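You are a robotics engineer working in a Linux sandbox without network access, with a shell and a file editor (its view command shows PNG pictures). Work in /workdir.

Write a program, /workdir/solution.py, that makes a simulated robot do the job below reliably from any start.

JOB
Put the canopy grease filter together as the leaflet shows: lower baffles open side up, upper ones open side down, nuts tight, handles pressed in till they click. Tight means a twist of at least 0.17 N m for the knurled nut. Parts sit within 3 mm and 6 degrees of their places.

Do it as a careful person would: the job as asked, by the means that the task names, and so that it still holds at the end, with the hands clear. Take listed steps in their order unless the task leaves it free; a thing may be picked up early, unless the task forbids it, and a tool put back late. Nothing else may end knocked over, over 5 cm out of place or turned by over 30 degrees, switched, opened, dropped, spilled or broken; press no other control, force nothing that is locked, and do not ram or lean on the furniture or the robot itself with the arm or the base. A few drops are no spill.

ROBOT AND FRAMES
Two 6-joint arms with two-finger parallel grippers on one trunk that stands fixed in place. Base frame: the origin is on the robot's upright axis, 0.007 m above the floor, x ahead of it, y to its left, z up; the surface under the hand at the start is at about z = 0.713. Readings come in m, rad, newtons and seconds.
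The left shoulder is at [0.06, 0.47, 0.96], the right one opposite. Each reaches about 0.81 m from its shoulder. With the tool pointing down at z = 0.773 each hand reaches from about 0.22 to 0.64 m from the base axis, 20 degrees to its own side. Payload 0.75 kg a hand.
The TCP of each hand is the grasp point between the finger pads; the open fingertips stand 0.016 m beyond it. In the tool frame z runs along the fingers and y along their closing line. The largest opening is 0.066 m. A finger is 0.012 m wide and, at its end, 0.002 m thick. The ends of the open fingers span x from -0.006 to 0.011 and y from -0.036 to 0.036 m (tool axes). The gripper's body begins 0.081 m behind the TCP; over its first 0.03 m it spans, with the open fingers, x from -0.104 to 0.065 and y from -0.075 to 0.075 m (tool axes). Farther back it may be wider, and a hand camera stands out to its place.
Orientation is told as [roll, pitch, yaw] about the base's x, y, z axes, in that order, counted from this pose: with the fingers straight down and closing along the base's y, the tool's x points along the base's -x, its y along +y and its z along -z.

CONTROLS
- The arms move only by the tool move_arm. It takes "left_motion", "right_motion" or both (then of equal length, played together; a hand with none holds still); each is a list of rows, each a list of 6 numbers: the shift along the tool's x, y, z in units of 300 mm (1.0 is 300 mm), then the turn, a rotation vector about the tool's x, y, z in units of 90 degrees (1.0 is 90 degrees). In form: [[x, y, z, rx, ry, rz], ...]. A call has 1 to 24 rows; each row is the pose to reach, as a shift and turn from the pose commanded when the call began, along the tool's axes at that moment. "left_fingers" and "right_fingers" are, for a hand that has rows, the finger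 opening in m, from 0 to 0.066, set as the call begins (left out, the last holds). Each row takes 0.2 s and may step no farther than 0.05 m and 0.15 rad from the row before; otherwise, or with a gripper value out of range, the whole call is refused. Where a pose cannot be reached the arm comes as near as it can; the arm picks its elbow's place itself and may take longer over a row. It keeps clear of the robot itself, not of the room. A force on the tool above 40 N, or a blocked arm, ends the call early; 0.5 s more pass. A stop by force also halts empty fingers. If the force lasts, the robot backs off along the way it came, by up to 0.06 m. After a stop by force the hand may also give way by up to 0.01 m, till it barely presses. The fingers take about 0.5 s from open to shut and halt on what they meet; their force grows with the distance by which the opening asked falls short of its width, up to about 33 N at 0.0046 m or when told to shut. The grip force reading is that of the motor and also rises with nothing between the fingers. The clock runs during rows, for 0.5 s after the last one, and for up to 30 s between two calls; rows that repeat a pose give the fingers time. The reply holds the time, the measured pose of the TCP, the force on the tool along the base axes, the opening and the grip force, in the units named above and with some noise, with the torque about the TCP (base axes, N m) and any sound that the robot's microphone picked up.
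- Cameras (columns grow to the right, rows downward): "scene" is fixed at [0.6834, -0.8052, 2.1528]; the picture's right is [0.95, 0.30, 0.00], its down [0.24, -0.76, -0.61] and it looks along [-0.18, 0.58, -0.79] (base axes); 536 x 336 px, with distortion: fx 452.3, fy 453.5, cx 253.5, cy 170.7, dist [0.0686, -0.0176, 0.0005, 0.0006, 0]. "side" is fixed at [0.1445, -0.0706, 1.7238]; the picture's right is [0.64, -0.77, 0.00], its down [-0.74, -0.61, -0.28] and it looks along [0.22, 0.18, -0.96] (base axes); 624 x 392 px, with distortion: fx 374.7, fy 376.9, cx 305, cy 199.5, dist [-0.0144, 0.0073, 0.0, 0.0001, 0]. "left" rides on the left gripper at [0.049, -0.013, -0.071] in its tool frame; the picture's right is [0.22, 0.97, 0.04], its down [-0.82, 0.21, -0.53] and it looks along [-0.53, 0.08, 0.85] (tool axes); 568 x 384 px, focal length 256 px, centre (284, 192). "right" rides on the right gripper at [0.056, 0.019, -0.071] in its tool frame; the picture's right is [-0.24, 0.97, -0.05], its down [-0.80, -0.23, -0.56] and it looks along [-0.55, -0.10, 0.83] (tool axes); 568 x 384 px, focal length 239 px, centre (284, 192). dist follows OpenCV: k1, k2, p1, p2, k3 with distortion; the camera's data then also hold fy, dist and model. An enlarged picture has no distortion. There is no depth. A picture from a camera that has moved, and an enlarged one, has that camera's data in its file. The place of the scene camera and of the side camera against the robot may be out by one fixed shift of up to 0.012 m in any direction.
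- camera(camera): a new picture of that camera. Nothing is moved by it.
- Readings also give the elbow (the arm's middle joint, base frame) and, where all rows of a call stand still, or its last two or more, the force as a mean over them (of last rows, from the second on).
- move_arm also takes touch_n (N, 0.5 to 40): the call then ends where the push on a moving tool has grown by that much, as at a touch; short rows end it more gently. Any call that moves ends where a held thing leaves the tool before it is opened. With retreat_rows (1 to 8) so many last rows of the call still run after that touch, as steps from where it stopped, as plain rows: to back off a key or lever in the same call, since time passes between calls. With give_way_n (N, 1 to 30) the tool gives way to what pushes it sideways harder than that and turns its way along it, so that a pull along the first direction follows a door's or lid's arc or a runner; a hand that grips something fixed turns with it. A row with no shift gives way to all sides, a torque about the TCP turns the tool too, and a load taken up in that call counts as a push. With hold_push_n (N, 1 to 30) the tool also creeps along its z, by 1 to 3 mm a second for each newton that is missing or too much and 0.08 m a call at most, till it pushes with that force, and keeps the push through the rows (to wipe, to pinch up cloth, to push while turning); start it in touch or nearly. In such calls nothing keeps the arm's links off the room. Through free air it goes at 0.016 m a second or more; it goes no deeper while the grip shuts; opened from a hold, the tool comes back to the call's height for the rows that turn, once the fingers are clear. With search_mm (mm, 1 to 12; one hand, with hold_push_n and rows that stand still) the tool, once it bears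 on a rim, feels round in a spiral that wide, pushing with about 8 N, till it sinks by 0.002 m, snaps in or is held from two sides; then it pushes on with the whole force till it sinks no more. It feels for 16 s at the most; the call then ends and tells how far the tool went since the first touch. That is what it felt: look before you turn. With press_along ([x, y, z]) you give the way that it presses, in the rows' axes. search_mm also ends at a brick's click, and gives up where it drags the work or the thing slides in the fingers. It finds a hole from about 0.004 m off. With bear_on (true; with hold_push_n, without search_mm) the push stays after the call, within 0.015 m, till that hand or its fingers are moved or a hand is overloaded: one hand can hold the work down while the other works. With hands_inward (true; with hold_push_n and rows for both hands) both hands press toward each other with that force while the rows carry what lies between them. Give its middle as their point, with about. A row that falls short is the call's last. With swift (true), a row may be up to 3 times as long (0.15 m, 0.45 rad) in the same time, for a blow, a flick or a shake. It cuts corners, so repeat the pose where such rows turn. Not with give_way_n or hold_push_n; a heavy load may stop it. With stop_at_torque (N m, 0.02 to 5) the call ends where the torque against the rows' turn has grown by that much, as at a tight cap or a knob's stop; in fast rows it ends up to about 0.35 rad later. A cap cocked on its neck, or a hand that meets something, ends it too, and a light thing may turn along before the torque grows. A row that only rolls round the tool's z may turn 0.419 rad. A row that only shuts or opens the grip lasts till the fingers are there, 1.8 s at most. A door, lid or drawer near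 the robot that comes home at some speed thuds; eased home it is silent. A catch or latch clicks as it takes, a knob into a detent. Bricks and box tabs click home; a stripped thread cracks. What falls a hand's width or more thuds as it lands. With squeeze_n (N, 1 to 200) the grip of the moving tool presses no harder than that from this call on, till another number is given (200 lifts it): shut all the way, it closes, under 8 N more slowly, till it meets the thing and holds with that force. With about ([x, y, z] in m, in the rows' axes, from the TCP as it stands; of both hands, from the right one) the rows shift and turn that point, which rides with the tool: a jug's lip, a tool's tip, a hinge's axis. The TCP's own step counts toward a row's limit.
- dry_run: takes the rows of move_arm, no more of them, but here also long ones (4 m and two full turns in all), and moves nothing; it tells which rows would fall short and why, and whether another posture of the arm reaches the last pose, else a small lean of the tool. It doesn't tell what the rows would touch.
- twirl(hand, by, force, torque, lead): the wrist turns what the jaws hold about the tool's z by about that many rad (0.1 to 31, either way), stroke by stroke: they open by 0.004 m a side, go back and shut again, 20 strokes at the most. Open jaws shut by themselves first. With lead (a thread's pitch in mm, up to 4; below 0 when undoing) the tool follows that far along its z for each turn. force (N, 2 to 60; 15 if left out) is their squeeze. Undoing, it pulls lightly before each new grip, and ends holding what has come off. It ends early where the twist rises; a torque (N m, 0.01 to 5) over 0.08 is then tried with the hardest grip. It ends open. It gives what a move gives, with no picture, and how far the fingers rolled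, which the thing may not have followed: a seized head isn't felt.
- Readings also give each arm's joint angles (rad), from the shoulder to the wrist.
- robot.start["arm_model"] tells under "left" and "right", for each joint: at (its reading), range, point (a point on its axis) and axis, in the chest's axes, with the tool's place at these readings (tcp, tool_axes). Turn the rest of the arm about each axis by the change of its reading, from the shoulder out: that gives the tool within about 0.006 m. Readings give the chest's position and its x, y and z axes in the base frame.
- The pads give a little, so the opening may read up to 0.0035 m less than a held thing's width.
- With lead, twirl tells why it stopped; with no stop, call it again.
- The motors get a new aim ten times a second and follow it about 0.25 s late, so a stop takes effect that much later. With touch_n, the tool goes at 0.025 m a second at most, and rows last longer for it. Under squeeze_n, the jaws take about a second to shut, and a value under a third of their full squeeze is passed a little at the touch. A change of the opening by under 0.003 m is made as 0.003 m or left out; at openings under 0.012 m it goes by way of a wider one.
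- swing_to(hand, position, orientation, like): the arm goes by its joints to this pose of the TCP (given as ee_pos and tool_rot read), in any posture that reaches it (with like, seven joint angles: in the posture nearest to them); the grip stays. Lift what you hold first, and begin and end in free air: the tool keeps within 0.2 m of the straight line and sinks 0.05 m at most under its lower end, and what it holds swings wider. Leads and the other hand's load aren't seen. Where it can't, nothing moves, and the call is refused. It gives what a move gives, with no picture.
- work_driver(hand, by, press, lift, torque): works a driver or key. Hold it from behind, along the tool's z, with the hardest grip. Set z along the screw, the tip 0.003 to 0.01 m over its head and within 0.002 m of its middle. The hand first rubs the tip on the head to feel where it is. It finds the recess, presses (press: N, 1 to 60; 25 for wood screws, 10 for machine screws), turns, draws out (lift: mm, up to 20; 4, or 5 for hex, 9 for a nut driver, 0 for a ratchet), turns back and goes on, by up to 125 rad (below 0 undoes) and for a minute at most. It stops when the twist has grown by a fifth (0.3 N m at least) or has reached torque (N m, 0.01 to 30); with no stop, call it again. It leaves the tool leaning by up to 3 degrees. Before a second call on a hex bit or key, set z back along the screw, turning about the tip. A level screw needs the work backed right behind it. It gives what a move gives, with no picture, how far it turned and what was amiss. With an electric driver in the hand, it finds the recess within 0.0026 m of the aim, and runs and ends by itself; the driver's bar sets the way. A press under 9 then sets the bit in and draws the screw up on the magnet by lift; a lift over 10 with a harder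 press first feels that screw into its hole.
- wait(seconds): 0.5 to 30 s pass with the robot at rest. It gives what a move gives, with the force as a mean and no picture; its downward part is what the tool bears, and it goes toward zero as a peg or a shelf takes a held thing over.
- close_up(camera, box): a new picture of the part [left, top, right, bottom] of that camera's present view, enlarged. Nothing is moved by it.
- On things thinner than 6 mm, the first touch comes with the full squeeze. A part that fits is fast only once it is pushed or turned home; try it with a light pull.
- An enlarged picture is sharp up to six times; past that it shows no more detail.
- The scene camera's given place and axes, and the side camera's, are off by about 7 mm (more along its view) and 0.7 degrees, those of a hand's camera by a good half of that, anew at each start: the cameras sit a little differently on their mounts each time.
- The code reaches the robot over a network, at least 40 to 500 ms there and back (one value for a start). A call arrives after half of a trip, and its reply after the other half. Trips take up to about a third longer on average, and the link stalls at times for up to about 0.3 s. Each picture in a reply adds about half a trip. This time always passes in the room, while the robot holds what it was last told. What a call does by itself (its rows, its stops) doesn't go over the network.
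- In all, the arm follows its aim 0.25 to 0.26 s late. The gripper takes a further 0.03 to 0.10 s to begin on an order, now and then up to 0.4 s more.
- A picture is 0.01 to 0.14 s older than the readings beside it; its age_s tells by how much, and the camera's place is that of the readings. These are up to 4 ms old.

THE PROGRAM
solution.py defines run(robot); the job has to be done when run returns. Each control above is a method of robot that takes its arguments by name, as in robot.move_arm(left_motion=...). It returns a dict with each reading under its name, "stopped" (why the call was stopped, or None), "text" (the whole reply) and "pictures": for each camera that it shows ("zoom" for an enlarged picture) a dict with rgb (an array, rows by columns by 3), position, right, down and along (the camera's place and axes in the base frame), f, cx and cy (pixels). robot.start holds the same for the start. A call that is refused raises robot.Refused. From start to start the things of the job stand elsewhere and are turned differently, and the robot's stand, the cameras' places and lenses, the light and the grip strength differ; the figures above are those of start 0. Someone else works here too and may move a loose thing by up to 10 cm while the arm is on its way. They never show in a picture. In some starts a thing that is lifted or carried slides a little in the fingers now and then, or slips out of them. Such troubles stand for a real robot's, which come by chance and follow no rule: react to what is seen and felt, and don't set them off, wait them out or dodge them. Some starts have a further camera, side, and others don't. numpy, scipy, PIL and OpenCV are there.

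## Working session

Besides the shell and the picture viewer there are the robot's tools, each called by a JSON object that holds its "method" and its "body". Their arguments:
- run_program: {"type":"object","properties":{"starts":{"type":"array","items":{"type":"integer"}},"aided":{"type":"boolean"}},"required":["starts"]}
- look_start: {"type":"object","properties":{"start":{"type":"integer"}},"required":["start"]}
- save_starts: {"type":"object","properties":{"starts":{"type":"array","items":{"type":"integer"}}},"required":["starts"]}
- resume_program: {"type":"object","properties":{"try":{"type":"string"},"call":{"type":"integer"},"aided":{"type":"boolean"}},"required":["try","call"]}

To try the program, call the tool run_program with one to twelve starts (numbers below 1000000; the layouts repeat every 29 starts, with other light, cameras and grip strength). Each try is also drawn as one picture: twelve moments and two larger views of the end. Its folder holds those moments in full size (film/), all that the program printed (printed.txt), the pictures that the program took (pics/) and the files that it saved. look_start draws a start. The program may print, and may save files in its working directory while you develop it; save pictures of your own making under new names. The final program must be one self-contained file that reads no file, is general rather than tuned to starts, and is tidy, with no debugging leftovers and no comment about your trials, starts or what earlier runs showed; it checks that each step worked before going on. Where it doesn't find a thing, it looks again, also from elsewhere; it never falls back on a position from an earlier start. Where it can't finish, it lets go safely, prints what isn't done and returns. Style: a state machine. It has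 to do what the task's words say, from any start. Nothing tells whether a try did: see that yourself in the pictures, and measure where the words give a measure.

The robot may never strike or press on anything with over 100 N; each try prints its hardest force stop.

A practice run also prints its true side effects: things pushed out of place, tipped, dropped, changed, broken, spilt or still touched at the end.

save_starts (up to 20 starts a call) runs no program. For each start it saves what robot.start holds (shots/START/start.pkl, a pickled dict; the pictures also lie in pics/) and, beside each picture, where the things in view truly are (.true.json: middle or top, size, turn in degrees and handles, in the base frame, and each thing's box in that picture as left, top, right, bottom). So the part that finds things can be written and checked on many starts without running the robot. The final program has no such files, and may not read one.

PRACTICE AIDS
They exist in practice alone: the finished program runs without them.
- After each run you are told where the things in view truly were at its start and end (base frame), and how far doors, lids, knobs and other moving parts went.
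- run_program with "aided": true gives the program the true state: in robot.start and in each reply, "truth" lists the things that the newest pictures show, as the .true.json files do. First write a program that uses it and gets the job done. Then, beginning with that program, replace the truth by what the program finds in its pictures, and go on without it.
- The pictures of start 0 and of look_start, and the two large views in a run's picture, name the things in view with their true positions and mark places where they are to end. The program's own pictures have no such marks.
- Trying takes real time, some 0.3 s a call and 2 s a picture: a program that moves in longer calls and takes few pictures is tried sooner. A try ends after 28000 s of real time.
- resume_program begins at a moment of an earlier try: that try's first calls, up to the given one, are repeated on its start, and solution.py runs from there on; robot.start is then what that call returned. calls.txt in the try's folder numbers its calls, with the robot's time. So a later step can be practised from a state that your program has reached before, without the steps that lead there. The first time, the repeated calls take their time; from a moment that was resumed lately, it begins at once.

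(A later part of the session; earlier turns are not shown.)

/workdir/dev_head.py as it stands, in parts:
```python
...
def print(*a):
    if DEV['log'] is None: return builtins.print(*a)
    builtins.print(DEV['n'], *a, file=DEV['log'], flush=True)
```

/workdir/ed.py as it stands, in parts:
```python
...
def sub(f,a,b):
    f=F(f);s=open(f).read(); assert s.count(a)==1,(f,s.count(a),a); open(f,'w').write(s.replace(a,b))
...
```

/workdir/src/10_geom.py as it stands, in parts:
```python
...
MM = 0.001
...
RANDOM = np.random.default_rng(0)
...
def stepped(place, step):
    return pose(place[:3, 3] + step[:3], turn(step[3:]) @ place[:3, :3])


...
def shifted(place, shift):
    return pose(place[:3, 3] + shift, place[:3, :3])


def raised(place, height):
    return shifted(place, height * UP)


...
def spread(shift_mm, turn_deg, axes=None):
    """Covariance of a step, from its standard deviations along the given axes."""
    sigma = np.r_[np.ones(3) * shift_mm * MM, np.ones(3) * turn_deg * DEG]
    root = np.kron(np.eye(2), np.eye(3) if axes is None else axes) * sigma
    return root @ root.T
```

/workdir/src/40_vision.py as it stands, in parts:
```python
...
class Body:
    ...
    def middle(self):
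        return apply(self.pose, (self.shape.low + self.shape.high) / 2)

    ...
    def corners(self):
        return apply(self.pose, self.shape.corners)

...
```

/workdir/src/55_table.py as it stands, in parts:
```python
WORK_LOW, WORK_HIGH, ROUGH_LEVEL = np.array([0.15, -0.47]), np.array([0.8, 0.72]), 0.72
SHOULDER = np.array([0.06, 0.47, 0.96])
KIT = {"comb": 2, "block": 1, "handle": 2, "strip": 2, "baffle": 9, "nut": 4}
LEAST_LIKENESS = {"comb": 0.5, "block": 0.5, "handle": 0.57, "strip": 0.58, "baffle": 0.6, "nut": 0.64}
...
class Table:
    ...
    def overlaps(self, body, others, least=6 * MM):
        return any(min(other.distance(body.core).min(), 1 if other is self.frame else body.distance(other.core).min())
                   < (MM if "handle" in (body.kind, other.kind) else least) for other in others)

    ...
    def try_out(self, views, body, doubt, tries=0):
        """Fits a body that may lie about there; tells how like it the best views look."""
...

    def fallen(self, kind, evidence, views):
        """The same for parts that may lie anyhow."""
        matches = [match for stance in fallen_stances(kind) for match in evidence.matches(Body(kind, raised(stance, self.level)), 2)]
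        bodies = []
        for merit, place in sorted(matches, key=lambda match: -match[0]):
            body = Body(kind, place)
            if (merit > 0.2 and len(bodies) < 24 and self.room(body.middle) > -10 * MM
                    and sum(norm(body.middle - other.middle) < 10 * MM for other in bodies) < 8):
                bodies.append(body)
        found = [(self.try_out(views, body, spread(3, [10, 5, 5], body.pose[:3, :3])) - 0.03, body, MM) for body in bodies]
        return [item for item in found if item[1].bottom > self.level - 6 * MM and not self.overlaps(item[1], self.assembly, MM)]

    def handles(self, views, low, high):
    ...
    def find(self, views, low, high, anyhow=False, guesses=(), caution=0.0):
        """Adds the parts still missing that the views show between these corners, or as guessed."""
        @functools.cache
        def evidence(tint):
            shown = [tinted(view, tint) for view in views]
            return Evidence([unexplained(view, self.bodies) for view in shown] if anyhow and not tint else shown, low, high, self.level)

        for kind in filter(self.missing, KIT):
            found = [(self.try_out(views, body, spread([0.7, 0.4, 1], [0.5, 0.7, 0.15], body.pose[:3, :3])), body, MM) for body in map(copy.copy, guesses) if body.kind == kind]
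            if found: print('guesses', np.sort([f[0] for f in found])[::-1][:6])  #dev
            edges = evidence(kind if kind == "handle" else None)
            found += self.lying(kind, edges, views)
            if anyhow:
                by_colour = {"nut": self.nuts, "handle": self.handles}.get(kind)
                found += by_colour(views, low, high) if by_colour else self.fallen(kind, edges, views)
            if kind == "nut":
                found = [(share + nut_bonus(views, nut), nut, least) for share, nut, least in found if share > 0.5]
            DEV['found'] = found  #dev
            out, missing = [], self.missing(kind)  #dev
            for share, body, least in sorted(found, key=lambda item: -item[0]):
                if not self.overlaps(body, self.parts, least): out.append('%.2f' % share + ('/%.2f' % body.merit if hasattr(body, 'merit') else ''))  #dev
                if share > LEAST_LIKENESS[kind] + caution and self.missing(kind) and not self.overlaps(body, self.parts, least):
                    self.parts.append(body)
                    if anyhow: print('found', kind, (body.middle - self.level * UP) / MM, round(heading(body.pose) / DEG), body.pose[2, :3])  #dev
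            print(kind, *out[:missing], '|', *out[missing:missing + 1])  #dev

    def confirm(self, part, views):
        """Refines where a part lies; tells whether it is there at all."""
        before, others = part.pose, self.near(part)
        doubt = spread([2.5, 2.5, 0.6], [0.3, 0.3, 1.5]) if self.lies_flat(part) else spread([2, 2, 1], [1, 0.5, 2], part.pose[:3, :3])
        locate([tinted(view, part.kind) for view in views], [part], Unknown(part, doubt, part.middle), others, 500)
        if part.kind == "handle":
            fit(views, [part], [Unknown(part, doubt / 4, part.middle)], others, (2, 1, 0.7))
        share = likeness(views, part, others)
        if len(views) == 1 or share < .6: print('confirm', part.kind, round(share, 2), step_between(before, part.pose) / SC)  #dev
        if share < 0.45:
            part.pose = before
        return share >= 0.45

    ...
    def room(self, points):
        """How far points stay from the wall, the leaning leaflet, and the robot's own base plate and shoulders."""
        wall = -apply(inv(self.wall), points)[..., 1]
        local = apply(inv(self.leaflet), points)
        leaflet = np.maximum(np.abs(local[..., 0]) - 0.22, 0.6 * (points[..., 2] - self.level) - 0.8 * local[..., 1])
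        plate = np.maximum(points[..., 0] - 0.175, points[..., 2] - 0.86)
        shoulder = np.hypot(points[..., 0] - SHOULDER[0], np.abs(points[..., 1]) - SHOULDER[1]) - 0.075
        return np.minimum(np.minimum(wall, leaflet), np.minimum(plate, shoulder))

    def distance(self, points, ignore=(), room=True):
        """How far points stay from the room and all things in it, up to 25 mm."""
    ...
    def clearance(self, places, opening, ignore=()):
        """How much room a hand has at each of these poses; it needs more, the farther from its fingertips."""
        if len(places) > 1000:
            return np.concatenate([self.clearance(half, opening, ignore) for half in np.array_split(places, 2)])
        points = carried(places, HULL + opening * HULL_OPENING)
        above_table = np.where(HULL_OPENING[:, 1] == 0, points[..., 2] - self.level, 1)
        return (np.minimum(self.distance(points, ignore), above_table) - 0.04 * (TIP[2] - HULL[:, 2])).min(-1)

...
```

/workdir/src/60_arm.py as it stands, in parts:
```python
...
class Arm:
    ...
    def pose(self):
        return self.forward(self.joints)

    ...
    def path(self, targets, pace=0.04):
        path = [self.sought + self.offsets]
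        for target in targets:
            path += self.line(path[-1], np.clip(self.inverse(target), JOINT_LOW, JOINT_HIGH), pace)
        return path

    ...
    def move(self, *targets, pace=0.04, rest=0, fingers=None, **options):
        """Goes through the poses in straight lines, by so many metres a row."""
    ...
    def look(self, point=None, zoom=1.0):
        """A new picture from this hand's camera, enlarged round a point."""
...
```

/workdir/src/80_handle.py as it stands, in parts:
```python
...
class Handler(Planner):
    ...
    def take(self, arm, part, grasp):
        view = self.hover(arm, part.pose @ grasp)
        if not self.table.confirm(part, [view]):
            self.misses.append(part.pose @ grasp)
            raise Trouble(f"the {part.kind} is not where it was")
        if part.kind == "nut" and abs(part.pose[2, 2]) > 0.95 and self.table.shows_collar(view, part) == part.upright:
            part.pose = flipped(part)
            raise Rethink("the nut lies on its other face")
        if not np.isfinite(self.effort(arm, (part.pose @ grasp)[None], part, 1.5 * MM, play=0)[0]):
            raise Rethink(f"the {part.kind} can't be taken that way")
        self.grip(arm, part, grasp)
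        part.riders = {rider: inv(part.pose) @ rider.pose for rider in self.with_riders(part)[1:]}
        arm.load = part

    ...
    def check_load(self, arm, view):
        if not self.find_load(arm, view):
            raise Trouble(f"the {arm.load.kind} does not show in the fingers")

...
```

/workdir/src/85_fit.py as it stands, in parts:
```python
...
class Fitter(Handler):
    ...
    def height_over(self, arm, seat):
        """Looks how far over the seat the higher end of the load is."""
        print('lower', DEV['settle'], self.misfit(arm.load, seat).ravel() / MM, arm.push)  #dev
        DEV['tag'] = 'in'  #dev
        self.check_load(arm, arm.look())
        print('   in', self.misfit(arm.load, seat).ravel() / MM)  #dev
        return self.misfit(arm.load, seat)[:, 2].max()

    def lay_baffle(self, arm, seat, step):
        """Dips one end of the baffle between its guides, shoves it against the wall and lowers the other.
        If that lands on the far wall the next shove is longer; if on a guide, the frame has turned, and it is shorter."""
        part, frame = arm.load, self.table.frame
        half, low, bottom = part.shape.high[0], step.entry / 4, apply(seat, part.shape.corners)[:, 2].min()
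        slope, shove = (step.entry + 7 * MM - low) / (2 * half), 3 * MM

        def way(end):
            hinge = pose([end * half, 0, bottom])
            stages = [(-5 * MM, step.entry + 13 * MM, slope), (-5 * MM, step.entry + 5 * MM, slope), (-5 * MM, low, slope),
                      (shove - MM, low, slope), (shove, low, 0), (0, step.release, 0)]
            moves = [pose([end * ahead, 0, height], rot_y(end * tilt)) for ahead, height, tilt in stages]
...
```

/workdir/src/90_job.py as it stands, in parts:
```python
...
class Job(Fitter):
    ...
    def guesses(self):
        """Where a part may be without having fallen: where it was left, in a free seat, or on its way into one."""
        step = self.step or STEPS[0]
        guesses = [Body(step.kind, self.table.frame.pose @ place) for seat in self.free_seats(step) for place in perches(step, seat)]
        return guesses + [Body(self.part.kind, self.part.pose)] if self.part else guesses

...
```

```bash
cd /workdir && cat src/60_arm.py
```

```text
# ---------------------------------------------------------------------------
# The arms. Poses are those of the true tool: the joint readings corrected by
# offsets that are found from pictures at the start.
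# ---------------------------------------------------------------------------

UPPER_ARM, ELBOW_SET, FOREARM, HAND = np.hypot(0.3, 0.06), np.arctan2(0.06, 0.3), 0.3, 0.1997
FLANGE = np.array([[0, 0, 1.0], [0, 1, 0], [-1, 0, 0]])
DOWN = np.diag([-1.0, 1.0, -1.0])
TIP = np.array([3.5, 0, 16]) * MM
JOINT_LOW = np.array([-2.0, -1.2, 0.36, -2.0, 0.15, -2.98])
JOINT_HIGH = np.array([2.0, 1.23, 2.9, 2.0, 2.15, 2.98])
WIDE_OPEN = 66 * MM
BEARING = 9
TO_AND_FRO = np.array([np.sin(k * 8 * np.pi / 23) * rot_z(k * np.pi / 23)[:, 0] for k in range(1, 24)])


class Trouble(Exception):
    """A step did not work; the state machine decides how to go on."""


class Rethink(Trouble):
    """A closer look has shown that the plan doesn't fit; nothing has been touched."""


def hand_points():
    """Points on the surface of the shut hand, and for each the way it goes as the fingers open."""
    points = []
    for z in (16, 13, 9, 4, -2, -9, -17, -26, -37, -50, -65):
        x0, x1, inner, outer = (np.interp(-z, -np.array(FINGER)[:, 0], column) for column in np.array(FINGER).T[1:])
        section = [(x, outer) for x in np.linspace(x0, x1, 3 if z > 5 else 5)] + [(x0, inner), (x1, inner)] * (z < 10)
        points += [(x, side * y, z, side) for x, y in section for side in SIDES]
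    points += [(x, y, -81, 0) for x in (-45, -20, 5, 30) for y in (-75, -50, 50, 75)]
    points += [(x, y, z, 0) for y in (-25, 0, 25) for x, z in ((-60, -81), (-82, -83), (-104, -85), (-125, -135))]
    points += [(x, y, z, 0) for y in (-35, 0, 35) for x, z in ((40, -72), (68, -60), (75, -90))]
    points += [(x, side * y, z, 0) for side in SIDES for x in (-45, 32) for y, z in ((75, -111), (60, -145), (50, -180), (50, -215))]
    points = np.array(points)
    return points[:, :3] * MM, np.outer(points[:, 3], [0, 0.5, 0])


HULL, HULL_OPENING = hand_points()


class Arm:
    def __init__(self, robot, name):
        self.robot, self.name = robot, name
        self.shoulder = SHOULDER * [1, 1 if name == "left" else -1, 1]
        self.offsets = np.zeros(6)
        self.load = self.last_load = self.grasp = None
        self.read(robot.start)
        self.rebase()
        self.lens = View(robot.start["pictures"][name])
        self.lens.pose = self.told_mount = self.mount = inv(self.pose) @ self.lens.pose
        self.masks = {}

    def forward(self, joints):
        waist, shoulder, elbow, a, b, c = np.transpose(joints)
        rotation = rot_z(waist) @ rot_y(shoulder + elbow - np.pi / 2)
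        wrist = (self.shoulder + UPPER_ARM * (rot_z(waist) @ rot_y(shoulder + ELBOW_SET))[..., 2]
                 + FOREARM * rotation[..., 0])
        rotation = rotation @ rot_x(a) @ rot_y(b) @ rot_x(c) @ FLANGE
        return pose(wrist + HAND * rotation[..., 2], rotation)

    def inverse(self, places):
        """Joint angles for one pose or many; beyond reach the arm is stretched toward it."""
        wrist = places[..., :3, 3] - HAND * places[..., :3, 2] - self.shoulder
        waist = np.arctan2(wrist[..., 1], wrist[..., 0])
        span = np.clip(norm(wrist), 0.05, UPPER_ARM + FOREARM - 1e-9)
        shoulder = (np.arctan2(norm(wrist[..., :2]), wrist[..., 2]) - ELBOW_SET
                    - np.arccos((UPPER_ARM ** 2 + span ** 2 - FOREARM ** 2) / (2 * UPPER_ARM * span)))
        elbow = ELBOW_SET + np.arccos((span ** 2 - UPPER_ARM ** 2 - FOREARM ** 2) / (2 * UPPER_ARM * FOREARM))
        m = (rot_z(waist) @ rot_y(shoulder + elbow - np.pi / 2)).swapaxes(-1, -2) @ places[..., :3, :3] @ FLANGE.T
        return np.stack([waist, shoulder, elbow, np.arctan2(m[..., 1, 0], -m[..., 2, 0]),
                         np.arccos(np.clip(m[..., 0, 0], -1, 1)), np.arctan2(m[..., 0, 1], m[..., 0, 2])], -1)

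    def leeway(self, places):
        """How far (rad) the joint nearest to its limit stays from it; below zero out of reach."""
        joints = self.inverse(places)
        return np.minimum(joints - JOINT_LOW, JOINT_HIGH - joints).min(-1)

    def jacobian(self, joints):
        here = self.forward(joints)
        return np.array([step_between(here, self.forward(joints + 1e-4 * axis)) for axis in np.eye(6)]).T / 1e-4

    def read(self, reply):
        rotation = Rotation.from_euler("xyz", reply[self.name + "_tool_rot"]).as_matrix() @ DOWN
        self.note(pose(reply[self.name + "_ee_pos"], rotation))
        self.opening = reply[self.name + "_grip_width"]
        self.push, self.twist = reply[self.name + "_ft_force"][2], reply[self.name + "_wrist_torque"][2]
        self.last_load = self.load or self.last_load
        for sound in re.findall("snap|click|pop", str(reply.get("heard"))) if self.last_load else ():
            self.last_load.clicked = sound != "pop"
        self.reply = reply  #dev

    def note(self, told):
        self.readings = self.inverse(told)
        if self.load:
            self.load.move_to(self.pose @ inv(self.grasp))

    @property
    def joints(self):
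        return self.readings + self.offsets

    @property
    def pose(self):
        return self.forward(self.joints)

    @property
    def tip(self):
        return apply(self.pose, TIP)

    def line(self, start, end, pace):
        """Joint angles row by row: the tool goes straight, turns as its joints allow, and keeps a load level.
        Where the wrist would have to flip for that, the joints simply turn evenly."""
        first, last = self.forward(start), self.forward(end)
        points = apply(inv(self.grasp), self.load.shape.corners) if self.load else [TIP]
        count = int(max(norm(apply(last, points) - apply(first, points)).max() / pace, np.abs(end - start).max() / 0.25)) + 1
        for _ in range(3):
            share = np.linspace(0, 1, count + 1)[:, None]
            even = start + share * (end - start)
            rotations = self.forward(even)[:, :3, :3]
            if self.load:
                up = unit(first[2, :3] + share * (last[2, :3] - first[2, :3]))
                rotations = righting((rotations @ up[..., None])[..., 0]) @ rotations
            path = self.inverse(pose(first[:3, 3] + share * (last[:3, 3] - first[:3, 3]), rotations))
            path = np.clip(even + wrap(path - even), np.minimum(JOINT_LOW, start), np.maximum(JOINT_HIGH, start))
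            if np.abs(np.diff(path, axis=0)).max() > 1.5:
                return list(even[1:])
            steepest = norm(turn_vector(rotations[1:] @ rotations[:-1].swapaxes(1, 2))).max() / 0.13
            if steepest < 1:
                break
            count = int(count * min(steepest, 4)) + 1
        return list(path[1:])

    def path(self, targets, pace=0.04):
        path = [self.sought + self.offsets]
        for target in targets:
            path += self.line(path[-1], np.clip(self.inverse(target), JOINT_LOW, JOINT_HIGH), pace)
        return path

    def slack(self, joints):
        """How far each joint sags, and how far to either side of that friction holds it."""
        reach = norm((self.forward(joints)[:3, 3] - self.shoulder)[:2])
        return np.array([[0, 64 * reach - 16, 0, 0, 0, 0], [2.5, 3 + 33 * reach, 5, 2.5, 2.5, 3]]) / 1000

    def aim(self, joints):
        """The pose to command so that the joints come to rest at these angles."""
        sag, play = self.slack(joints)
        return self.forward(joints - self.offsets - sag + self.trend * play)

    def rebase(self):
        """Takes note that the commanded pose is the measured one, as it is after a stop."""
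        sag, play = self.slack(self.joints)
        self.sought, self.trend = self.readings, np.clip(sag / play, -1, 1)

    def send(self, steps, **options):
        """Makes one call; tells why it was stopped, if it was."""
        rows = (np.array(steps) / np.repeat([0.3, np.pi / 2], 3)).tolist()
        reply = self.robot.move_arm(**{self.name + "_motion": rows}, **options)
        self.read(reply)
        short = re.findall(r"short by ([\d.]+) m and ([\d.]+) rad", reply["text"])
        stopped = reply["stopped"] or any(float(way) > 0.015 or float(angle) > 0.1 for way, angle in short) and "fell short"
        if stopped:
            self.rebase()
            if "left the tool" in stopped and self.load:
                kind, self.load = self.load.kind, None
                raise Trouble(f"the {kind} has slipped out of the fingers")
        return stopped

    def move(self, *targets, pace=0.04, rest=0, fingers=None, **options):
        """Goes through the poses in straight lines, by so many metres a row."""
        path = self.path(targets, pace)
        path += path[-1:] * rest
        aims = [self.aim(path[0])]
        for before, joints in zip(path, path[1:]):
            self.trend = np.clip(self.trend + (joints - before) / 0.0015, -1, 1)
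            step = step_between(aims[-1], self.aim(joints))
            count = int(max(norm(step[:3]) / 0.049, norm(step[3:]) / 0.148)) + 1
            aims += [stepped(aims[-1], step * (k + 1) / count) for k in range(count)]
        if fingers is not None:
            options[self.name + "_fingers"] = float(np.clip(fingers, 0, WIDE_OPEN))
        for k in range(0, len(aims) - 1, 24):
            stopped = self.send([step_between(np.eye(4), inv(aims[k]) @ aim) for aim in aims[k + 1:k + 25]], **options)
            if stopped:
                raise Trouble(f"the {self.name} arm {stopped}")
        self.sought = path[-1] - self.offsets

    def roll(self, angle, pace=0.4, **options):
        """Turns the tool about its own axis, by so many rad a row; tells whether that was stopped."""
        calls = int(abs(angle) / pace / 24) + 1
        step = angle / calls * np.eye(6)[5]
        for _ in range(calls):
            self.sought = self.sought + step
            if self.send(np.linspace(0, step, int(abs(step[5]) / pace) + 2)[1:], **options):
                return True
        return False

    def rise(self, height, way=UP, **options):
        target = shifted(self.pose, height * way)
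        self.move(target, pace=0.01, rest=1, **options)
        self.settle(target, (8, 5), tries=3)

    def miss(self, target, points):
        """By how much the worst of some points of the tool is off: sideways, and in height."""
        error = apply(self.pose, points) - apply(target, points)
        return np.array([norm(error[:, :2]).max(), abs(error[:, 2].mean())])

    def catch_up(self, gain):
        """Lets the next move make up for this share of what the joints are off by."""
        self.sought = self.sought + gain * (self.readings - self.sought)

    def settle(self, target, within, points=(TIP,), tries=6):
        """Corrects till the points are within so many mm of their places, sideways and in height."""
        for attempt in range(tries):
            DEV['settle'] = (attempt, self.miss(target, points) / MM)  #dev
            if (self.miss(target, points) < np.multiply(within, MM) * (1 + 0.1 * attempt)).all() or self.push > BEARING:
                return
            self.catch_up(max(0.85 / (1 + 0.6 * attempt), 0.35))
            self.move(target, rest=1)

    def dipped(self, places, depth):
        """The poses so much lower by a turn of the shoulder alone, which bears down without skidding."""
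        joints = self.inverse(places)
        joints[..., 1] += depth / norm((places[..., :3, 3] - self.shoulder)[..., :2])
        return self.forward(joints)

    def touch_down(self, place, depth):
        """Comes down exactly onto this pose, and bears on it as if to go so much deeper."""
        shoulder = np.arange(6) == 1
        for gain, shoulder_gain in ((0.8, 0), (0.5, 0), (0.35, 1)):
            self.move(self.dipped(place, -5.5 * MM), pace=0.006, rest=1)
            DEV['settle'] = (self.readings - self.sought) * 1000  #dev
            self.catch_up(np.where(shoulder, shoulder_gain, gain))
        self.move(self.dipped(place, depth), pace=0.003, rest=1)

    def stir(self, place, radius, depth=0.0):
        """Goes to and fro through this pose in all level directions, bearing down as if to go so much deeper."""
        self.move(*self.dipped(pose(radius * TO_AND_FRO) @ place, depth), rest=1)

    def unmasked(self, view, opening):
        """The pixels of one of this hand's views that the fingers leave free."""
        key = (round(opening / MM), view.focal, *view.centre, self.mount.round(3).tobytes())
        if key not in self.masks:
            grid = np.stack(np.meshgrid(*[np.arange(1.5, n, 4) for n in view.size]), -1)
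            rays = np.c_[((grid - view.centre) / view.focal).reshape(-1, 2), np.ones(grid.size // 2)]
            hidden = finger_shape(opening, FINGER).hides(apply(self.mount, 0.3 * rays), self.mount[:3, 3])
            hidden = cv2.resize(np.float32(hidden.reshape(grid.shape[:2])), tuple(view.size))
            self.masks = dict([*self.masks.items()][-10:])
            self.masks[key] = cv2.erode(np.uint8(hidden < 0.2), np.ones((5, 5), np.uint8))
        return self.masks[key]

    def look(self, point=None, zoom=1.0):
        """A new picture from this hand's camera, enlarged round a point."""
        middle = self.lens.size / 2 if point is None else self.lens.project(
            apply(self.told_mount @ inv(self.pose @ self.mount), point))
        view = close_up(self.robot, self.name, self.lens.size, middle, zoom)
        self.note(view.pose @ inv(self.told_mount))
        view.pose, view.free = self.pose @ self.mount, self.unmasked(view, self.opening)
        view.arm, view.readings = self, self.readings
        return view

    def find_mount(self):
        """Finds where the camera sits from its picture of the open fingers; tells whether that worked."""
        views = [self.look(), self.look(self.tip, 2.0)]
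        fingers = [Body("fingers", np.eye(4), finger_shape(self.opening, FINGER[:2]))]
        for view in views:
            view.pose, view.free = self.told_mount, np.ones_like(view.free)
        share, _ = locate(views, fingers, Unknown(views, spread(6, 0.35)), tries=6000, keep=3)
        if share < 0.66:
            print(self.name, "mount", share)  #dev
            return False
        self.mount = views[0].pose
        self.lens.free = self.unmasked(self.lens, WIDE_OPEN)
        return True


def close_up(robot, camera, size, middle, zoom):
    half = size / zoom / 2
    middle = np.clip(middle, half, size - half)
    corners = [int(round(x)) for x in (*(middle - half), *(middle + half))]
    return View(robot.close_up(camera=camera, box=corners)["pictures"]["zoom"])


class Calibration:
    """Kalman filter over the frame's pose, both arms' joint offsets and their cameras' mounts."""

    def __init__(self, arms, frame):
        self.arms, self.frame = arms, frame
        joints = np.diag((np.array([0.7, 0.7, 0.7, 2.5, 1.5, 3.0]) * DEG) ** 2)
        self.covariance = block_diag(spread([15, 15, 10], [0.02, 0.02, 2]), *[joints, spread(0.3, 0.3)] * 2)

    def take_in(self, view):
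        """Learns from one hand camera's view of the frame, if that shows it well."""
        arm = view.arm
        tool = arm.forward(view.readings + arm.offsets)
        view.pose = tool @ arm.mount
        first = 6 + 12 * self.arms.index(arm)
        slopes = np.zeros((6, 30))
        slopes[:, :6] = -lever(tool[:3, 3] - self.frame.pose[:3, 3])
        slopes[:, first:first + 6] = arm.jacobian(view.readings + arm.offsets)
        slopes[:, first + 6:first + 12] = np.kron(np.eye(2), tool[:3, :3]) @ lever(-TIP)
        unknown = Unknown(view, slopes @ self.covariance @ slopes.T + spread(0.6, 0.2), tool[:3, 3])
        share, count = locate([view], [self.frame], unknown)
        if share < .65: print(arm.name, "cal", round(share, 2), count, unknown.total / SC)  #dev
        if share < 0.55 or count < 200:
            return False
        gain = self.covariance @ slopes.T @ np.linalg.inv(unknown.prior)
        self.covariance = self.covariance - gain @ (unknown.prior - unknown.covariance) @ gain.T
        steps = (gain @ unknown.total).reshape(5, 6)
        self.frame.pose = stepped(self.frame.pose, steps[0])
        for arm, offsets, mount in zip(self.arms, steps[1::2], steps[2::2]):
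            arm.offsets = arm.offsets + offsets
            arm.mount = stepped(pose(TIP), mount) @ pose(-TIP) @ arm.mount
        return True
```

```bash
cd /workdir && cat src/75_plan.py; diff old/src_054b/70_survey.py src/70_survey.py
```

```text
# ---------------------------------------------------------------------------
# Choosing grasps. A grasp is the pose of the tool in the axes of the part.
# ---------------------------------------------------------------------------

# For each kind, in mm: where along it the fingertips may go, and how far below its top.
GRIPS = {"baffle": ((0, -10, 10, -22, 22), (10, 5)), "comb": ((0,), (10, 6)), "strip": ((0, -10, 10, -20, 20), (7,)),
         "nut": ((0,), (10.5,)), "handle": ((0, -10, 10, -18, 18), (10,)), "block": ((0, -15, 15), (8,))}
PITCHES = (0, -10, 10, -20, 20, -28, 28, -35, 35, -41, 41, -45, 45, -48)
ROLLS = (0, -8, 8, -15, 15, -21, 21)


def face_up(part):
    """The axis of a part that is nearest to upright."""
    return np.round(levelled(part.pose[:3, :3])[2])


def width_in(part, grasp):
    """How far apart the fingers stay in this grasp."""
    if part.kind == "handle":
        return 11.4 * MM
    return (part.shape.high - part.shape.low)[np.abs(grasp[:3, 1]).argmax()]


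def grasps_for(part):
    """Grasps from above across the part's width, and what each costs."""
    offsets, depths = GRIPS[part.kind]
    up = face_up(part)
    disc, rim = part.kind == "nut" and up[2] != 0, part.kind == "nut" and up[2] == 0
    yaws = np.arange(0, 360, 15 if disc else 90 if rim else 180)
    offset, depth, *angles = np.array(list(itertools.product(offsets, depths, yaws, PITCHES, ROLLS))).T
    yaw, pitch, roll = np.array(angles) * DEG
    cost = (offset / 15) ** 2 + 0.1 * (max(depths) - depth) + 2 * pitch ** 2 + 40 * roll ** 2
    along = np.eye(3)[2 if up[0] else 0]
    axes = np.c_[along, cross(up, along), up]
    low, high = part.shape.bulk[0]
    length, width, height = np.abs((high - low) @ axes) / MM
    slant, skew = np.abs(np.sin([pitch, roll]))
    depth = np.minimum(depth + 6 * rim + width / 2 * skew, height - 1 - 5 * slant - (width / 2 + 2) * skew)
    tips = np.c_[offset, 0 * offset, height / 2 - depth] * MM
    grasps = pose((low + high) / 2, axes) @ pose(tips, rot_z(yaw) @ rot_x(roll) @ rot_y(pitch) @ DOWN)
    grasps = grasps @ pose(np.where((disc & (pitch == 0))[:, None], -TIP * UP, -TIP))
    holds = (depth + 4 * slant - width / 2 * skew > 1.9) & (np.abs(offset) <= np.maximum(length / 2 - 20 - 16 * slant, 0))
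    if part.kind == "handle" and up[1] != 0:
        more = post_grasps(up)
        return np.r_[grasps[holds], more], np.r_[cost[holds], np.ones(len(more))]
    return grasps[holds], cost[holds]


def post_grasps(up):
    """Grasps on the posts of a lying handle; with those that lean over its bar, the hand can stand it up."""
    grasps = []
    for side, lean in itertools.product(SIDES, np.array([-40, -28, -14, 0, 15, 30, 33, 36, 39]) * DEG):
        along = -np.cos(lean) * up - np.sin(lean) * UP
        ahead = np.sin(lean) * up - np.cos(lean) * UP
        tip = np.array([side * PIN_X, 0, min(12 - 16 * lean, 7.5 - 6 * lean)]) * MM + min(8 * abs(lean) - 3.5, 0.3) * MM * up
        grasps.append(pose(tip, np.c_[ahead, cross(along, ahead), along]) @ pose(-TIP))
    return np.array(grasps)


def can_press(grasp):
    """Whether a handle is held near enough to its middle to be pressed in."""
    return abs(apply(grasp, TIP)[0]) < 15 * MM


def bearings_for(part, count=1500):
    """Poses of the shut hand that bear on a part with the lowest end of the fingertips, and what each costs."""
    lean = RANDOM.uniform(0, 0.85, count)
    rotations = turn(rot_z(RANDOM.uniform(-np.pi, np.pi, count))[:, 0] * lean[:, None]) @ rot_z(RANDOM.uniform(-np.pi, np.pi, count)) @ DOWN
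    lowest = TIP + np.outer(np.clip(-30 * rotations[:, 2, 0], -5, 5), [MM, 0, 0])
    offset = RANDOM.choice(GRIPS[part.kind][0], count)
    trough = part.kind == "baffle" and part.upright
    spots = apply(part.pose, part.shape.bulk[0].mean(0) + np.outer(offset, [MM, 0, 0]))
    spots[:, 2] = part.pose[2, 3] + MM if trough else part.top_near(part.middle)
    places = pose(spots, rotations) @ pose(-lowest)
    _, aside, height = np.moveaxis(carried(inv(part.pose) @ places, HULL), -1, 0)
    fits = ~(trough & (np.abs(aside) > 13 * MM) & (height < 15 * MM)).any(1)
    return places[fits], (0.3 * (offset / 15) ** 2 + 2 * lean ** 2)[fits]


def tilts(part, grasps, up):
    """For each grasp, the direction of the part to have upright when it is let go, so that it ends a quarter turn
    nearer to lying with this direction up: toppled sideways or stood on end. Zero where the grasp allows neither."""
    now, size = face_up(part), part.shape.high - part.shape.low
    ahead = unit(cross(grasps[:, :3, 1], now))
    ahead *= np.where((ahead * grasps[:, :3, 2]).sum(1) > 0, -1, 1)[:, None]
    aside = cross(ahead, now)
    aside *= np.where(aside @ up < 0, -1, 1)[:, None]
    topples = (np.abs(aside) @ size < np.abs(now) @ size + 8 * MM) & ((aside - now) @ up > 0.9)
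    stands = ~topples & ((ahead - now) @ up > 0.9) & (part.kind in ("nut", "baffle"))
    tilt = unit(topples[:, None] * (now + aside) + stands[:, None] * (ahead + 0.2 * (part.kind == "nut") * now))
    hand = (carried(grasps, HULL[HULL_OPENING[:, 1] == 0]) * tilt[:, None]).sum(2).min(1)
    return tilt * (hand > (part.shape.start @ tilt.T).min(0) + 8 * MM)[:, None]


def centred(grasps):
    """Whether a nut lies square on the tool's axis in each of these grasps."""
    return (grasps[:, 2, 2] < -np.cos(5 * DEG)) & (norm(carried(grasps, [TIP * UP])[:, 0, :2]) < 2.5 * MM)


def turned_seats(kind, seats):
    """Each seat in all the turns in which the part fits it."""
    turns = pose(rotation=rot_z(np.arange(0, 360, 45 if kind == "nut" else 180) * DEG))
    return np.concatenate([seat @ turns for seat in seats])


def perches(step, seat):
    """The ways in which a part may lie over its seat: in it, with an end on the frame's wall, or held up by its guides."""
    length = 2 * SHAPES[step.kind].high[0]
    if step.kind == "baffle":
        rise = WALL * MM - apply(seat, SHAPES["baffle"].corners)[:, 2].min()
        ways = [(0, 0, 0)] + [(side * shift * MM, *(0, rise)[::side]) for side in SIDES for shift in range(2, 22, 3)]
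    elif step.kind == "nut":
        ways = [(0, height, height) for height in np.linspace(0, step.entry, 4)]
    else:
        heights = np.linspace(0, step.entry, int(step.entry / (6 * MM)) + 2)
        ways = [(0, *ends) for ends in itertools.product(heights, heights)]
    return [stepped(seat, np.r_[shift * seat[:3, 0] + (a + b) / 2 * UP, cross(seat[:3, 0], UP) * (b - a) / (length - abs(shift))])
            for shift, a, b in ways]


class Planner(Surveyor):
    def effort(self, arm, places, part, least=3 * MM, ignore=(), play=0.02, opening=None):
        """What it costs to have the hand on a part at each of these poses; infinite where it can't be.
        The least room that the hand is given shrinks as tries fail."""
        leeway = arm.leeway(places.reshape(-1, 4, 4)).reshape(places.shape[:-2])
        cost = np.where(leeway > play, np.maximum(0, 1 - leeway / 0.25) + np.maximum(0, 1 - leeway / 0.05), np.inf)
        if least is not None and np.isfinite(cost).any():
            if opening is None:
                opening = arm.opening if arm.load else max(width_in(part, grasp) for grasp in grasps_for(part)[0][::20])
            room = self.table.clearance(places[np.isfinite(cost)], opening, [*self.with_riders(part), *ignore])
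            cost[np.isfinite(cost)] += np.where(room > least - 0.8 * MM * min(len(self.misses), 4), 3 * np.maximum(0, 1 - room / (11 * MM)), np.inf)
        return cost

    def qualms(self, places):
        """What it costs to try again what has lately gone wrong."""
        marks = [TIP, (0, 0.03, -0.03), (0, -0.03, -0.03)]
        return sum(3 * np.exp(-(norm(carried(places, marks) - apply(miss, marks)).max(-1) / 0.02) ** 2) for miss in self.misses)

    def with_riders(self, part):
        """The part, and for the block the handles that stand in it."""
        return [part] + [handle for handle in self.table.of_kind("handle") if part.kind == "block"
                         and handle.upright and part.distance(handle.core).max() < 25 * MM]

    def piled_on(self, part):
        """The loose parts that lie on this one or bridge it."""
        def is_over(other):
            under = min(part.distance(other.core - drop * MM * UP).min() for drop in range(8, 33, 6))
            return under < min(MM, part.distance(other.core + 8 * MM * UP).min() - 4 * MM)

        return [other for other in self.table.parts if other not in self.with_riders(part)
                and (other.kind == "handle" or not self.table.lies_flat(other)) and is_over(other)]

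    def most_room(self, part, table, ignore=()):
        """The room that a hand has in the roomiest grasp within reach."""
        grasps = grasps_for(part)[0]
        places = (part.pose @ grasps)[np.any([arm.leeway(part.pose @ grasps) > 0.02 for arm in self.arms], 0)]
        return table.clearance(places, width_in(part, grasps[0]), ignore).max(initial=-1)

    def cramped(self, part):
        """Whether the hands will have little room at this part once the frame is filled."""
        table = copy.copy(self.table)
        table.parts, table.fitted = [], {Body(step.kind, table.frame.pose @ seat): seat for step in STEPS for seat in step.seats}
        return self.most_room(part, table) < 11 * MM

    def obstacles(self, part):
        """The loose parts whose removal gives the hands more room at this one, the most helpful first."""
        def room_without(other):
            return self.most_room(part, self.table, self.with_riders(part) + self.with_riders(other))

        riders = [rider for other in self.table.parts for rider in self.with_riders(other)[1:]]
        gains = {other: room_without(other) - room_without(part) + 0.1 * (30 * MM - other.distance(part.skin).min()).clip(0)
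                 for other in self.table.parts if other is not part and other not in riders}
        return sorted((other for other in gains if gains[other] > MM), key=gains.get, reverse=True)

    def best_drag(self, part):
        """The cost and the arm to drag a part to where a hand can take it: the tool's pose on it, and the shift."""
        table, group = self.table, self.with_riders(part)
        grasps, cost = grasps_for(part)
        places, points = part.pose @ grasps, np.r_[part.skin, part.core]
        shifts = grid((-0.085, -0.085), (0.085, 0.085), 0, 0.01)
        for share in (1, 0.75, 0.5, 0.25):
            room = table.distance(points + share * shifts[:, None], group).min(1)
            shifts = shifts[room > min(table.distance(points, group).min() - MM, 2 * MM)]
        shifts = shifts[[table.inside(part.middle + shift) > min(table.inside(part.middle), 0.02) for shift in shifts]]
        shifts = shifts[norm(shifts) > 15 * MM]
        bearing, bearing_cost = bearings_for(part)
        plain = np.argsort(cost + RANDOM.random(len(cost)))[:150]
        after = np.min([self.effort(arm, pose(shifts)[:, None] @ places[plain], part) + cost[plain] for arm in self.arms], (0, 2))
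        options = [(np.inf, None, None, None)]
        for arm in self.arms:
            start = self.effort(arm, bearing, part, opening=0) + bearing_cost + self.qualms(bearing)
            best = np.argsort(start)[:20]
            total = self.effort(arm, pose(shifts)[:, None] @ bearing[best], part, opening=0) + start[best]
            total += (after + 25 * norm(shifts))[:, None]
            if len(shifts):
                shift, k = np.unravel_index(total.argmin(), total.shape)
                options.append((total.min(), arm, bearing[best[k]], shifts[shift]))
        return min(options, key=lambda option: option[0])

    def can_turn(self, arm, seats):
        """Whether the hand can turn right round on nuts at each of these poses."""
        tools = pose(seats[:, None, :3, 3] + 19 * MM * UP, rot_z(np.arange(12) * np.pi / 6) @ DOWN)
        able = arm.leeway(tools.reshape(-1, 4, 4)).reshape(-1, 12).max(1) > 0.12
        able[able] = self.table.room(carried(tools[able], HULL + 0.035 * HULL_OPENING)).min((1, 2)) > 8 * MM
        return able

    def goal_efforts(self, arm, part, grasps, goals, **options):
        """For each goal and each grasp, what it costs to have the part there; only the handiest goals are tried."""
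        places = goals[:, None] @ grasps
        handiest = np.argsort(self.effort(arm, places, part, None), 0, "stable")[:max(2, 400 // len(grasps))]
        handiest = handiest, np.arange(len(grasps))
        cost = np.full(places.shape[:2], np.inf)
        cost[handiest] = self.effort(arm, places[handiest], part, **options)
        return cost

    def seat_efforts(self, arm, part, grasps, seats):
        """The same for seats in the frame."""
        seats = self.table.frame.pose @ seats
        if part.kind == "nut":
            return np.where(self.can_turn(arm, seats)[:, None] & centred(grasps), 0, np.inf)
        return self.goal_efforts(arm, part, grasps, seats, least=MM, play=0.02 if part.kind == "baffle" else 0.05,
                                 ignore=[body for body in self.table.fitted if body.kind == "strip"])

    def aside_efforts(self, arm, part, grasps):
        """For each grasp, what it costs to put the part aside."""
        spots, _ = self.table.free_spots(part, face_up(part))
        return np.min([self.goal_efforts(arm, part, grasps, some).min(0, initial=np.inf) for some in np.array_split(spots[:60], 4)], 0)

    def best_grasp(self, part, onward=None):
        """The cost, arm and grasp to take a part with; onward tells what it costs to go on with each grasp."""
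        grasps, cost = grasps_for(part)
        options = []
        for arm in self.arms:
            total = cost + self.effort(arm, part.pose @ grasps, part) + self.qualms(part.pose @ grasps)
            usable = np.isfinite(total)
            if onward and usable.any():
                total[usable] += np.minimum(onward(arm, part, grasps[usable]) + cost[usable], 7)
            options.append((total.min(), arm, grasps[total.argmin()]))
        return min(options, key=lambda option: option[0])

    def best_spot(self, arm, onward=None, up=None):
        """Where to put the load down: close by, and so that a hand can take it there and go on with it."""
        part = arm.load
        if up is None:
            by_a_post = part.kind == "handle" and abs(arm.grasp[0, 1]) > 0.7
            up = np.array([0, -np.sign(arm.grasp[1, 2]), 0]) if by_a_post else face_up(part)
        may_topple = np.abs(up).max() < 0.99 or part.kind == "handle" and up[2] != 0
        spots, room = self.table.free_spots(part, up)
        cost = self.effort(arm, spots @ arm.grasp, part, None) if len(spots) else np.zeros(0)
        if not np.isfinite(cost).any():
            raise Trouble(f"there is no room to put the {part.kind} down")
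        spots, room = spots[np.isfinite(cost)][:600], room[np.isfinite(cost)][:600]
        cost = self.effort(arm, spots @ arm.grasp, part) + 3 * norm(spots[:, :3, 3] - part.pose[:3, 3])
        cost += np.maximum(0, (50 if may_topple else 18) * MM - room) / (9 * MM) + 0.1 * np.abs(arm.inverse(spots @ arm.grasp) - arm.joints).max(1)
        if onward:
            grasps, grasp_cost = grasps_for(part)
            options = []
            for taker in self.arms:
                total = 2 * grasp_cost + onward(taker, part, grasps)
                best = np.argsort(total + 0.05 * RANDOM.random(len(total)))[:12]
                places = spots[:, None] @ grasps[best]
                pick = (self.effort(taker, places, part, None) + total[best]).argmin(1)
                options.append(self.effort(taker, places[np.arange(len(spots)), pick], part) + total[best][pick])
            cost += np.minimum(np.min(options, 0), 10 + 30 * norm(spots[:, :3, 3] - self.table.frame.middle))
        if not np.isfinite(cost.min()):
            raise Trouble(f"there is no room to put the {part.kind} down")
        print('spot', len(spots), round(cost.min(), 2), spots[cost.argmin(), :2, 3])  #dev
        return spots[cost.argmin()]

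    def best_pull(self, seats):
        """The arm, grasp on an upper baffle and shift that bring these studs in reach, and what is in the way."""
        table = self.table
        baffle = min((b for b in table.fitted if not b.upright), key=lambda b: norm(b.middle - table.frame.middle))
        grasps, cost = grasps_for(baffle)
        grasps, cost = grasps[cost < 0.6], cost[cost < 0.6]
        shifts = grid((-0.2, -0.25), (0.1, 0.25), 0, 0.01)
        for seat in table.frame.pose @ seats:
            shifts = shifts[np.any([self.can_turn(arm, pose(seat[:3, 3] + shifts + 0.015 * unit(seat[:3, 3] - arm.shoulder)))
                                    for arm in self.arms], 0)]
        shifts = shifts[table.room(table.frame.corners + shifts[:, None]).min(1) > 0.02]
        if not len(shifts):
            raise Trouble("the studs can't be brought in reach")
        swept = np.linspace(0.1, 1, 10)[:, None, None] * shifts[:, None, None]
        struck = np.array([table.beside_frame(part.skin - swept).min((1, 2)) < np.minimum(8 * MM, table.beside_frame(part.skin).min())
                           for part in table.parts])
        total = np.array([self.effort(arm, pose(shifts)[:, None] @ baffle.pose @ grasps, baffle, None)
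                          + self.effort(arm, baffle.pose @ grasps, baffle) + cost for arm in self.arms])
        total += (20 * norm(shifts) + 2 * struck.sum(0))[:, None]
        if not np.isfinite(total.min()):
            raise Trouble("no hand can pull the frame")
        arm, shift, grasp = np.unravel_index(total.argmin(), total.shape)
        return self.arms[arm], baffle, grasps[grasp], shifts[shift], list(itertools.compress(table.parts, struck[:, shift]))
42c42
<         """Poses that lead up, over everything and down to this one, with the load kept low."""
---
>         """Poses that lead up, over everything and down to this one. The load is kept low, with room for its ends to droop."""
44c44,45
<         skin = np.concatenate([[TIP], *(apply(inv(arm.pose), part.skin) for part in load)])
---
>         skin = np.concatenate([[arm.tip], *(part.skin for part in load)])
>         skin = apply(inv(arm.pose), skin - np.outer(np.clip(0.25 * norm(skin - arm.tip) - 12 * MM, 0, 12 * MM), UP))
```

```bash
cd /workdir && cp -r src old/src_058 && cp old/src_054b/70_survey.py src/70_survey.py && cat ed.py && cat > /tmp/p1.py <<'E'
import sys;sys.path.insert(0,'.')
from ed import *
sub(55,'''SHOULDER = np.array([0.06, 0.47, 0.96])
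''','''SHOULDER, PLATE_EDGE = np.array([0.06, 0.47, 0.96]), 0.175
''')
sub(55,"points[..., 0] - 0.175,","points[..., 0] - PLATE_EDGE,")
sub(55,'''    def fallen(self, kind, evidence, views):
        """The same for parts that may lie anyhow."""''','''    def fallen(self, kind, evidence, views, guesses):
        """The same for parts that may lie anyhow, by the evidence or somewhere round the guesses."""''')
sub(55,'''        return [item for item in found if item[1].bottom > self.level - 6 * MM and not self.overlaps(item[1], self.assembly, MM)]
''','''        for guess in guesses:
            for step in RANDOM.multivariate_normal(np.zeros(6), spread([35, 12, 0], [0, 4, 4]), 100):
                body = Body(kind, guess.pose @ stepped(np.eye(4), step))
                body.pose = raised(body.pose, self.level + RANDOM.uniform(5, 50) * MM - body.middle[2])
                found.append((self.try_out(views, body, spread([6, 6, 5], [10, 2, 2], body.pose[:3, :3]), 3000) - 0.06, body, MM))
        return [item for item in found if item[1].bottom > self.level - 6 * MM and not self.overlaps(item[1], self.assembly, MM)]
''')
sub(55,'''            found = [(self.try_out(views, body, spread([0.7, 0.4, 1], [0.5, 0.7, 0.15], body.pose[:3, :3])), body, MM) for body in map(copy.copy, guesses) if body.kind == kind]
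''','''            own = [guess for guess in guesses if guess.kind == kind]
            found = [(self.try_out(views, body, spread([0.7, 0.4, 1], [0.5, 0.7, 0.15], body.pose[:3, :3])), body, MM)
                     for body in map(copy.copy, own)]
''')
sub(55,"self.fallen(kind, edges, views)","self.fallen(kind, edges, views, own[-1:])")
sub(55,"def confirm(self, part, views):","def confirm(self, part, views, least=0.45):")
sub(55,'''        if share < 0.45:
            part.pose = before
        return share >= 0.45''','''        if share < least:
            part.pose = before
        return share >= least''')
sub(80,'''        if not self.table.confirm(part, [view]):
            self.misses.append(part.pose @ grasp)''','''        if not self.table.confirm(part, [view], 0.45 if self.misses or part.kind == "handle" else 0.58):
            self.misses.append(part.pose @ grasp)''')
sub(80,'''        self.check_load(arm, arm.look())

    def find_load''','''        self.check_load(arm, arm.look())
        if arm.load.corners[:, 0].min() < PLATE_EDGE + 10 * MM:
            self.draw_out(arm)

    def draw_out(self, arm):
        """Brings the load out from under the edge of the robot's base plate."""
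        load = [arm.load, *arm.load.riders]
        depth = PLATE_EDGE + 17 * MM - arm.load.corners[:, 0].min()
        shifts = depth * np.array([(1, slope, 0) for slope in (0, -0.5, 0.5, -1, 1)])
        room = np.minimum(self.table.distance(arm.load.skin + shifts[:, None], load).min(1),
                          self.table.clearance(pose(shifts) @ arm.pose, arm.opening, load))
        print('draw out', depth / MM, room / MM)  #dev
        arm.move(shifted(arm.pose, shifts[np.minimum(room, 6 * MM).argmax()]), pace=0.008, rest=1)

    def find_load''')
E
python /tmp/p1.py && diff -r old/src_058 src | head -100
```

```text
import glob
def F(n): return glob.glob(f'src/{n}_*.py')[0] if isinstance(n,int) else n
def sub(f,a,b):
    f=F(f);s=open(f).read(); assert s.count(a)==1,(f,s.count(a),a); open(f,'w').write(s.replace(a,b))
def redef(f,name,new):
    """replace a def (by its first line's start) with new text"""
    f=F(f);L=open(f).read().split('\n');i=[k for k,l in enumerate(L) if l.lstrip().startswith('def %s('%name)];assert len(i)==1,(name,i);i=i[0]
    ind=len(L[i])-len(L[i].lstrip());j=i+1
    while j<len(L) and (not L[j].strip() or len(L[j])-len(L[j].lstrip())>ind): j+=1
    k=j
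    while not L[j-1].strip(): j-=1
    L[i:(j if new else k)]=new.strip('\n').split('\n') if new else [];open(f,'w').write('\n'.join(L))
diff -r old/src_058/55_table.py src/55_table.py
4c4
< SHOULDER = np.array([0.06, 0.47, 0.96])
---
> SHOULDER, PLATE_EDGE = np.array([0.06, 0.47, 0.96]), 0.175
96,97c96,97
<     def fallen(self, kind, evidence, views):
<         """The same for parts that may lie anyhow."""
---
>     def fallen(self, kind, evidence, views, guesses):
>         """The same for parts that may lie anyhow, by the evidence or somewhere round the guesses."""
105a106,110
>         for guess in guesses:
>             for step in RANDOM.multivariate_normal(np.zeros(6), spread([35, 12, 0], [0, 4, 4]), 100):
>                 body = Body(kind, guess.pose @ stepped(np.eye(4), step))
>                 body.pose = raised(body.pose, self.level + RANDOM.uniform(5, 50) * MM - body.middle[2])
>                 found.append((self.try_out(views, body, spread([6, 6, 5], [10, 2, 2], body.pose[:3, :3]), 3000) - 0.06, body, MM))
160c165,167
<             found = [(self.try_out(views, body, spread([0.7, 0.4, 1], [0.5, 0.7, 0.15], body.pose[:3, :3])), body, MM) for body in map(copy.copy, guesses) if body.kind == kind]
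---
>             own = [guess for guess in guesses if guess.kind == kind]
>             found = [(self.try_out(views, body, spread([0.7, 0.4, 1], [0.5, 0.7, 0.15], body.pose[:3, :3])), body, MM)
>                      for body in map(copy.copy, own)]
166c173
<                 found += by_colour(views, low, high) if by_colour else self.fallen(kind, edges, views)
---
>                 found += by_colour(views, low, high) if by_colour else self.fallen(kind, edges, views, own[-1:])
178c185
<     def confirm(self, part, views):
---
>     def confirm(self, part, views, least=0.45):
187c194
<         if share < 0.45:
---
>         if share < least:
189c196
<         return share >= 0.45
---
>         return share >= least
269c276
<         plate = np.maximum(points[..., 0] - 0.175, points[..., 2] - 0.86)
---
>         plate = np.maximum(points[..., 0] - PLATE_EDGE, points[..., 2] - 0.86)
diff -r old/src_058/70_survey.py src/70_survey.py
42c42
<         """Poses that lead up, over everything and down to this one. The load is kept low, with room for its ends to droop."""
---
>         """Poses that lead up, over everything and down to this one, with the load kept low."""
44,45c44
<         skin = np.concatenate([[arm.tip], *(part.skin for part in load)])
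<         skin = apply(inv(arm.pose), skin - np.outer(np.clip(0.25 * norm(skin - arm.tip) - 12 * MM, 0, 12 * MM), UP))
---
>         skin = np.concatenate([[TIP], *(apply(inv(arm.pose), part.skin) for part in load)])
diff -r old/src_058/80_handle.py src/80_handle.py
40c40
<         if not self.table.confirm(part, [view]):
---
>         if not self.table.confirm(part, [view], 0.45 if self.misses or part.kind == "handle" else 0.58):
55a56,67
>         if arm.load.corners[:, 0].min() < PLATE_EDGE + 10 * MM:
>             self.draw_out(arm)
> 
>     def draw_out(self, arm):
>         """Brings the load out from under the edge of the robot's base plate."""
>         load = [arm.load, *arm.load.riders]
>         depth = PLATE_EDGE + 17 * MM - arm.load.corners[:, 0].min()
>         shifts = depth * np.array([(1, slope, 0) for slope in (0, -0.5, 0.5, -1, 1)])
>         room = np.minimum(self.table.distance(arm.load.skin + shifts[:, None], load).min(1),
>                           self.table.clearance(pose(shifts) @ arm.pose, arm.opening, load))
>         print('draw out', depth / MM, room / MM)  #dev
>         arm.move(shifted(arm.pose, shifts[np.minimum(room, 6 * MM).argmax()]), pace=0.008, rest=1)
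```

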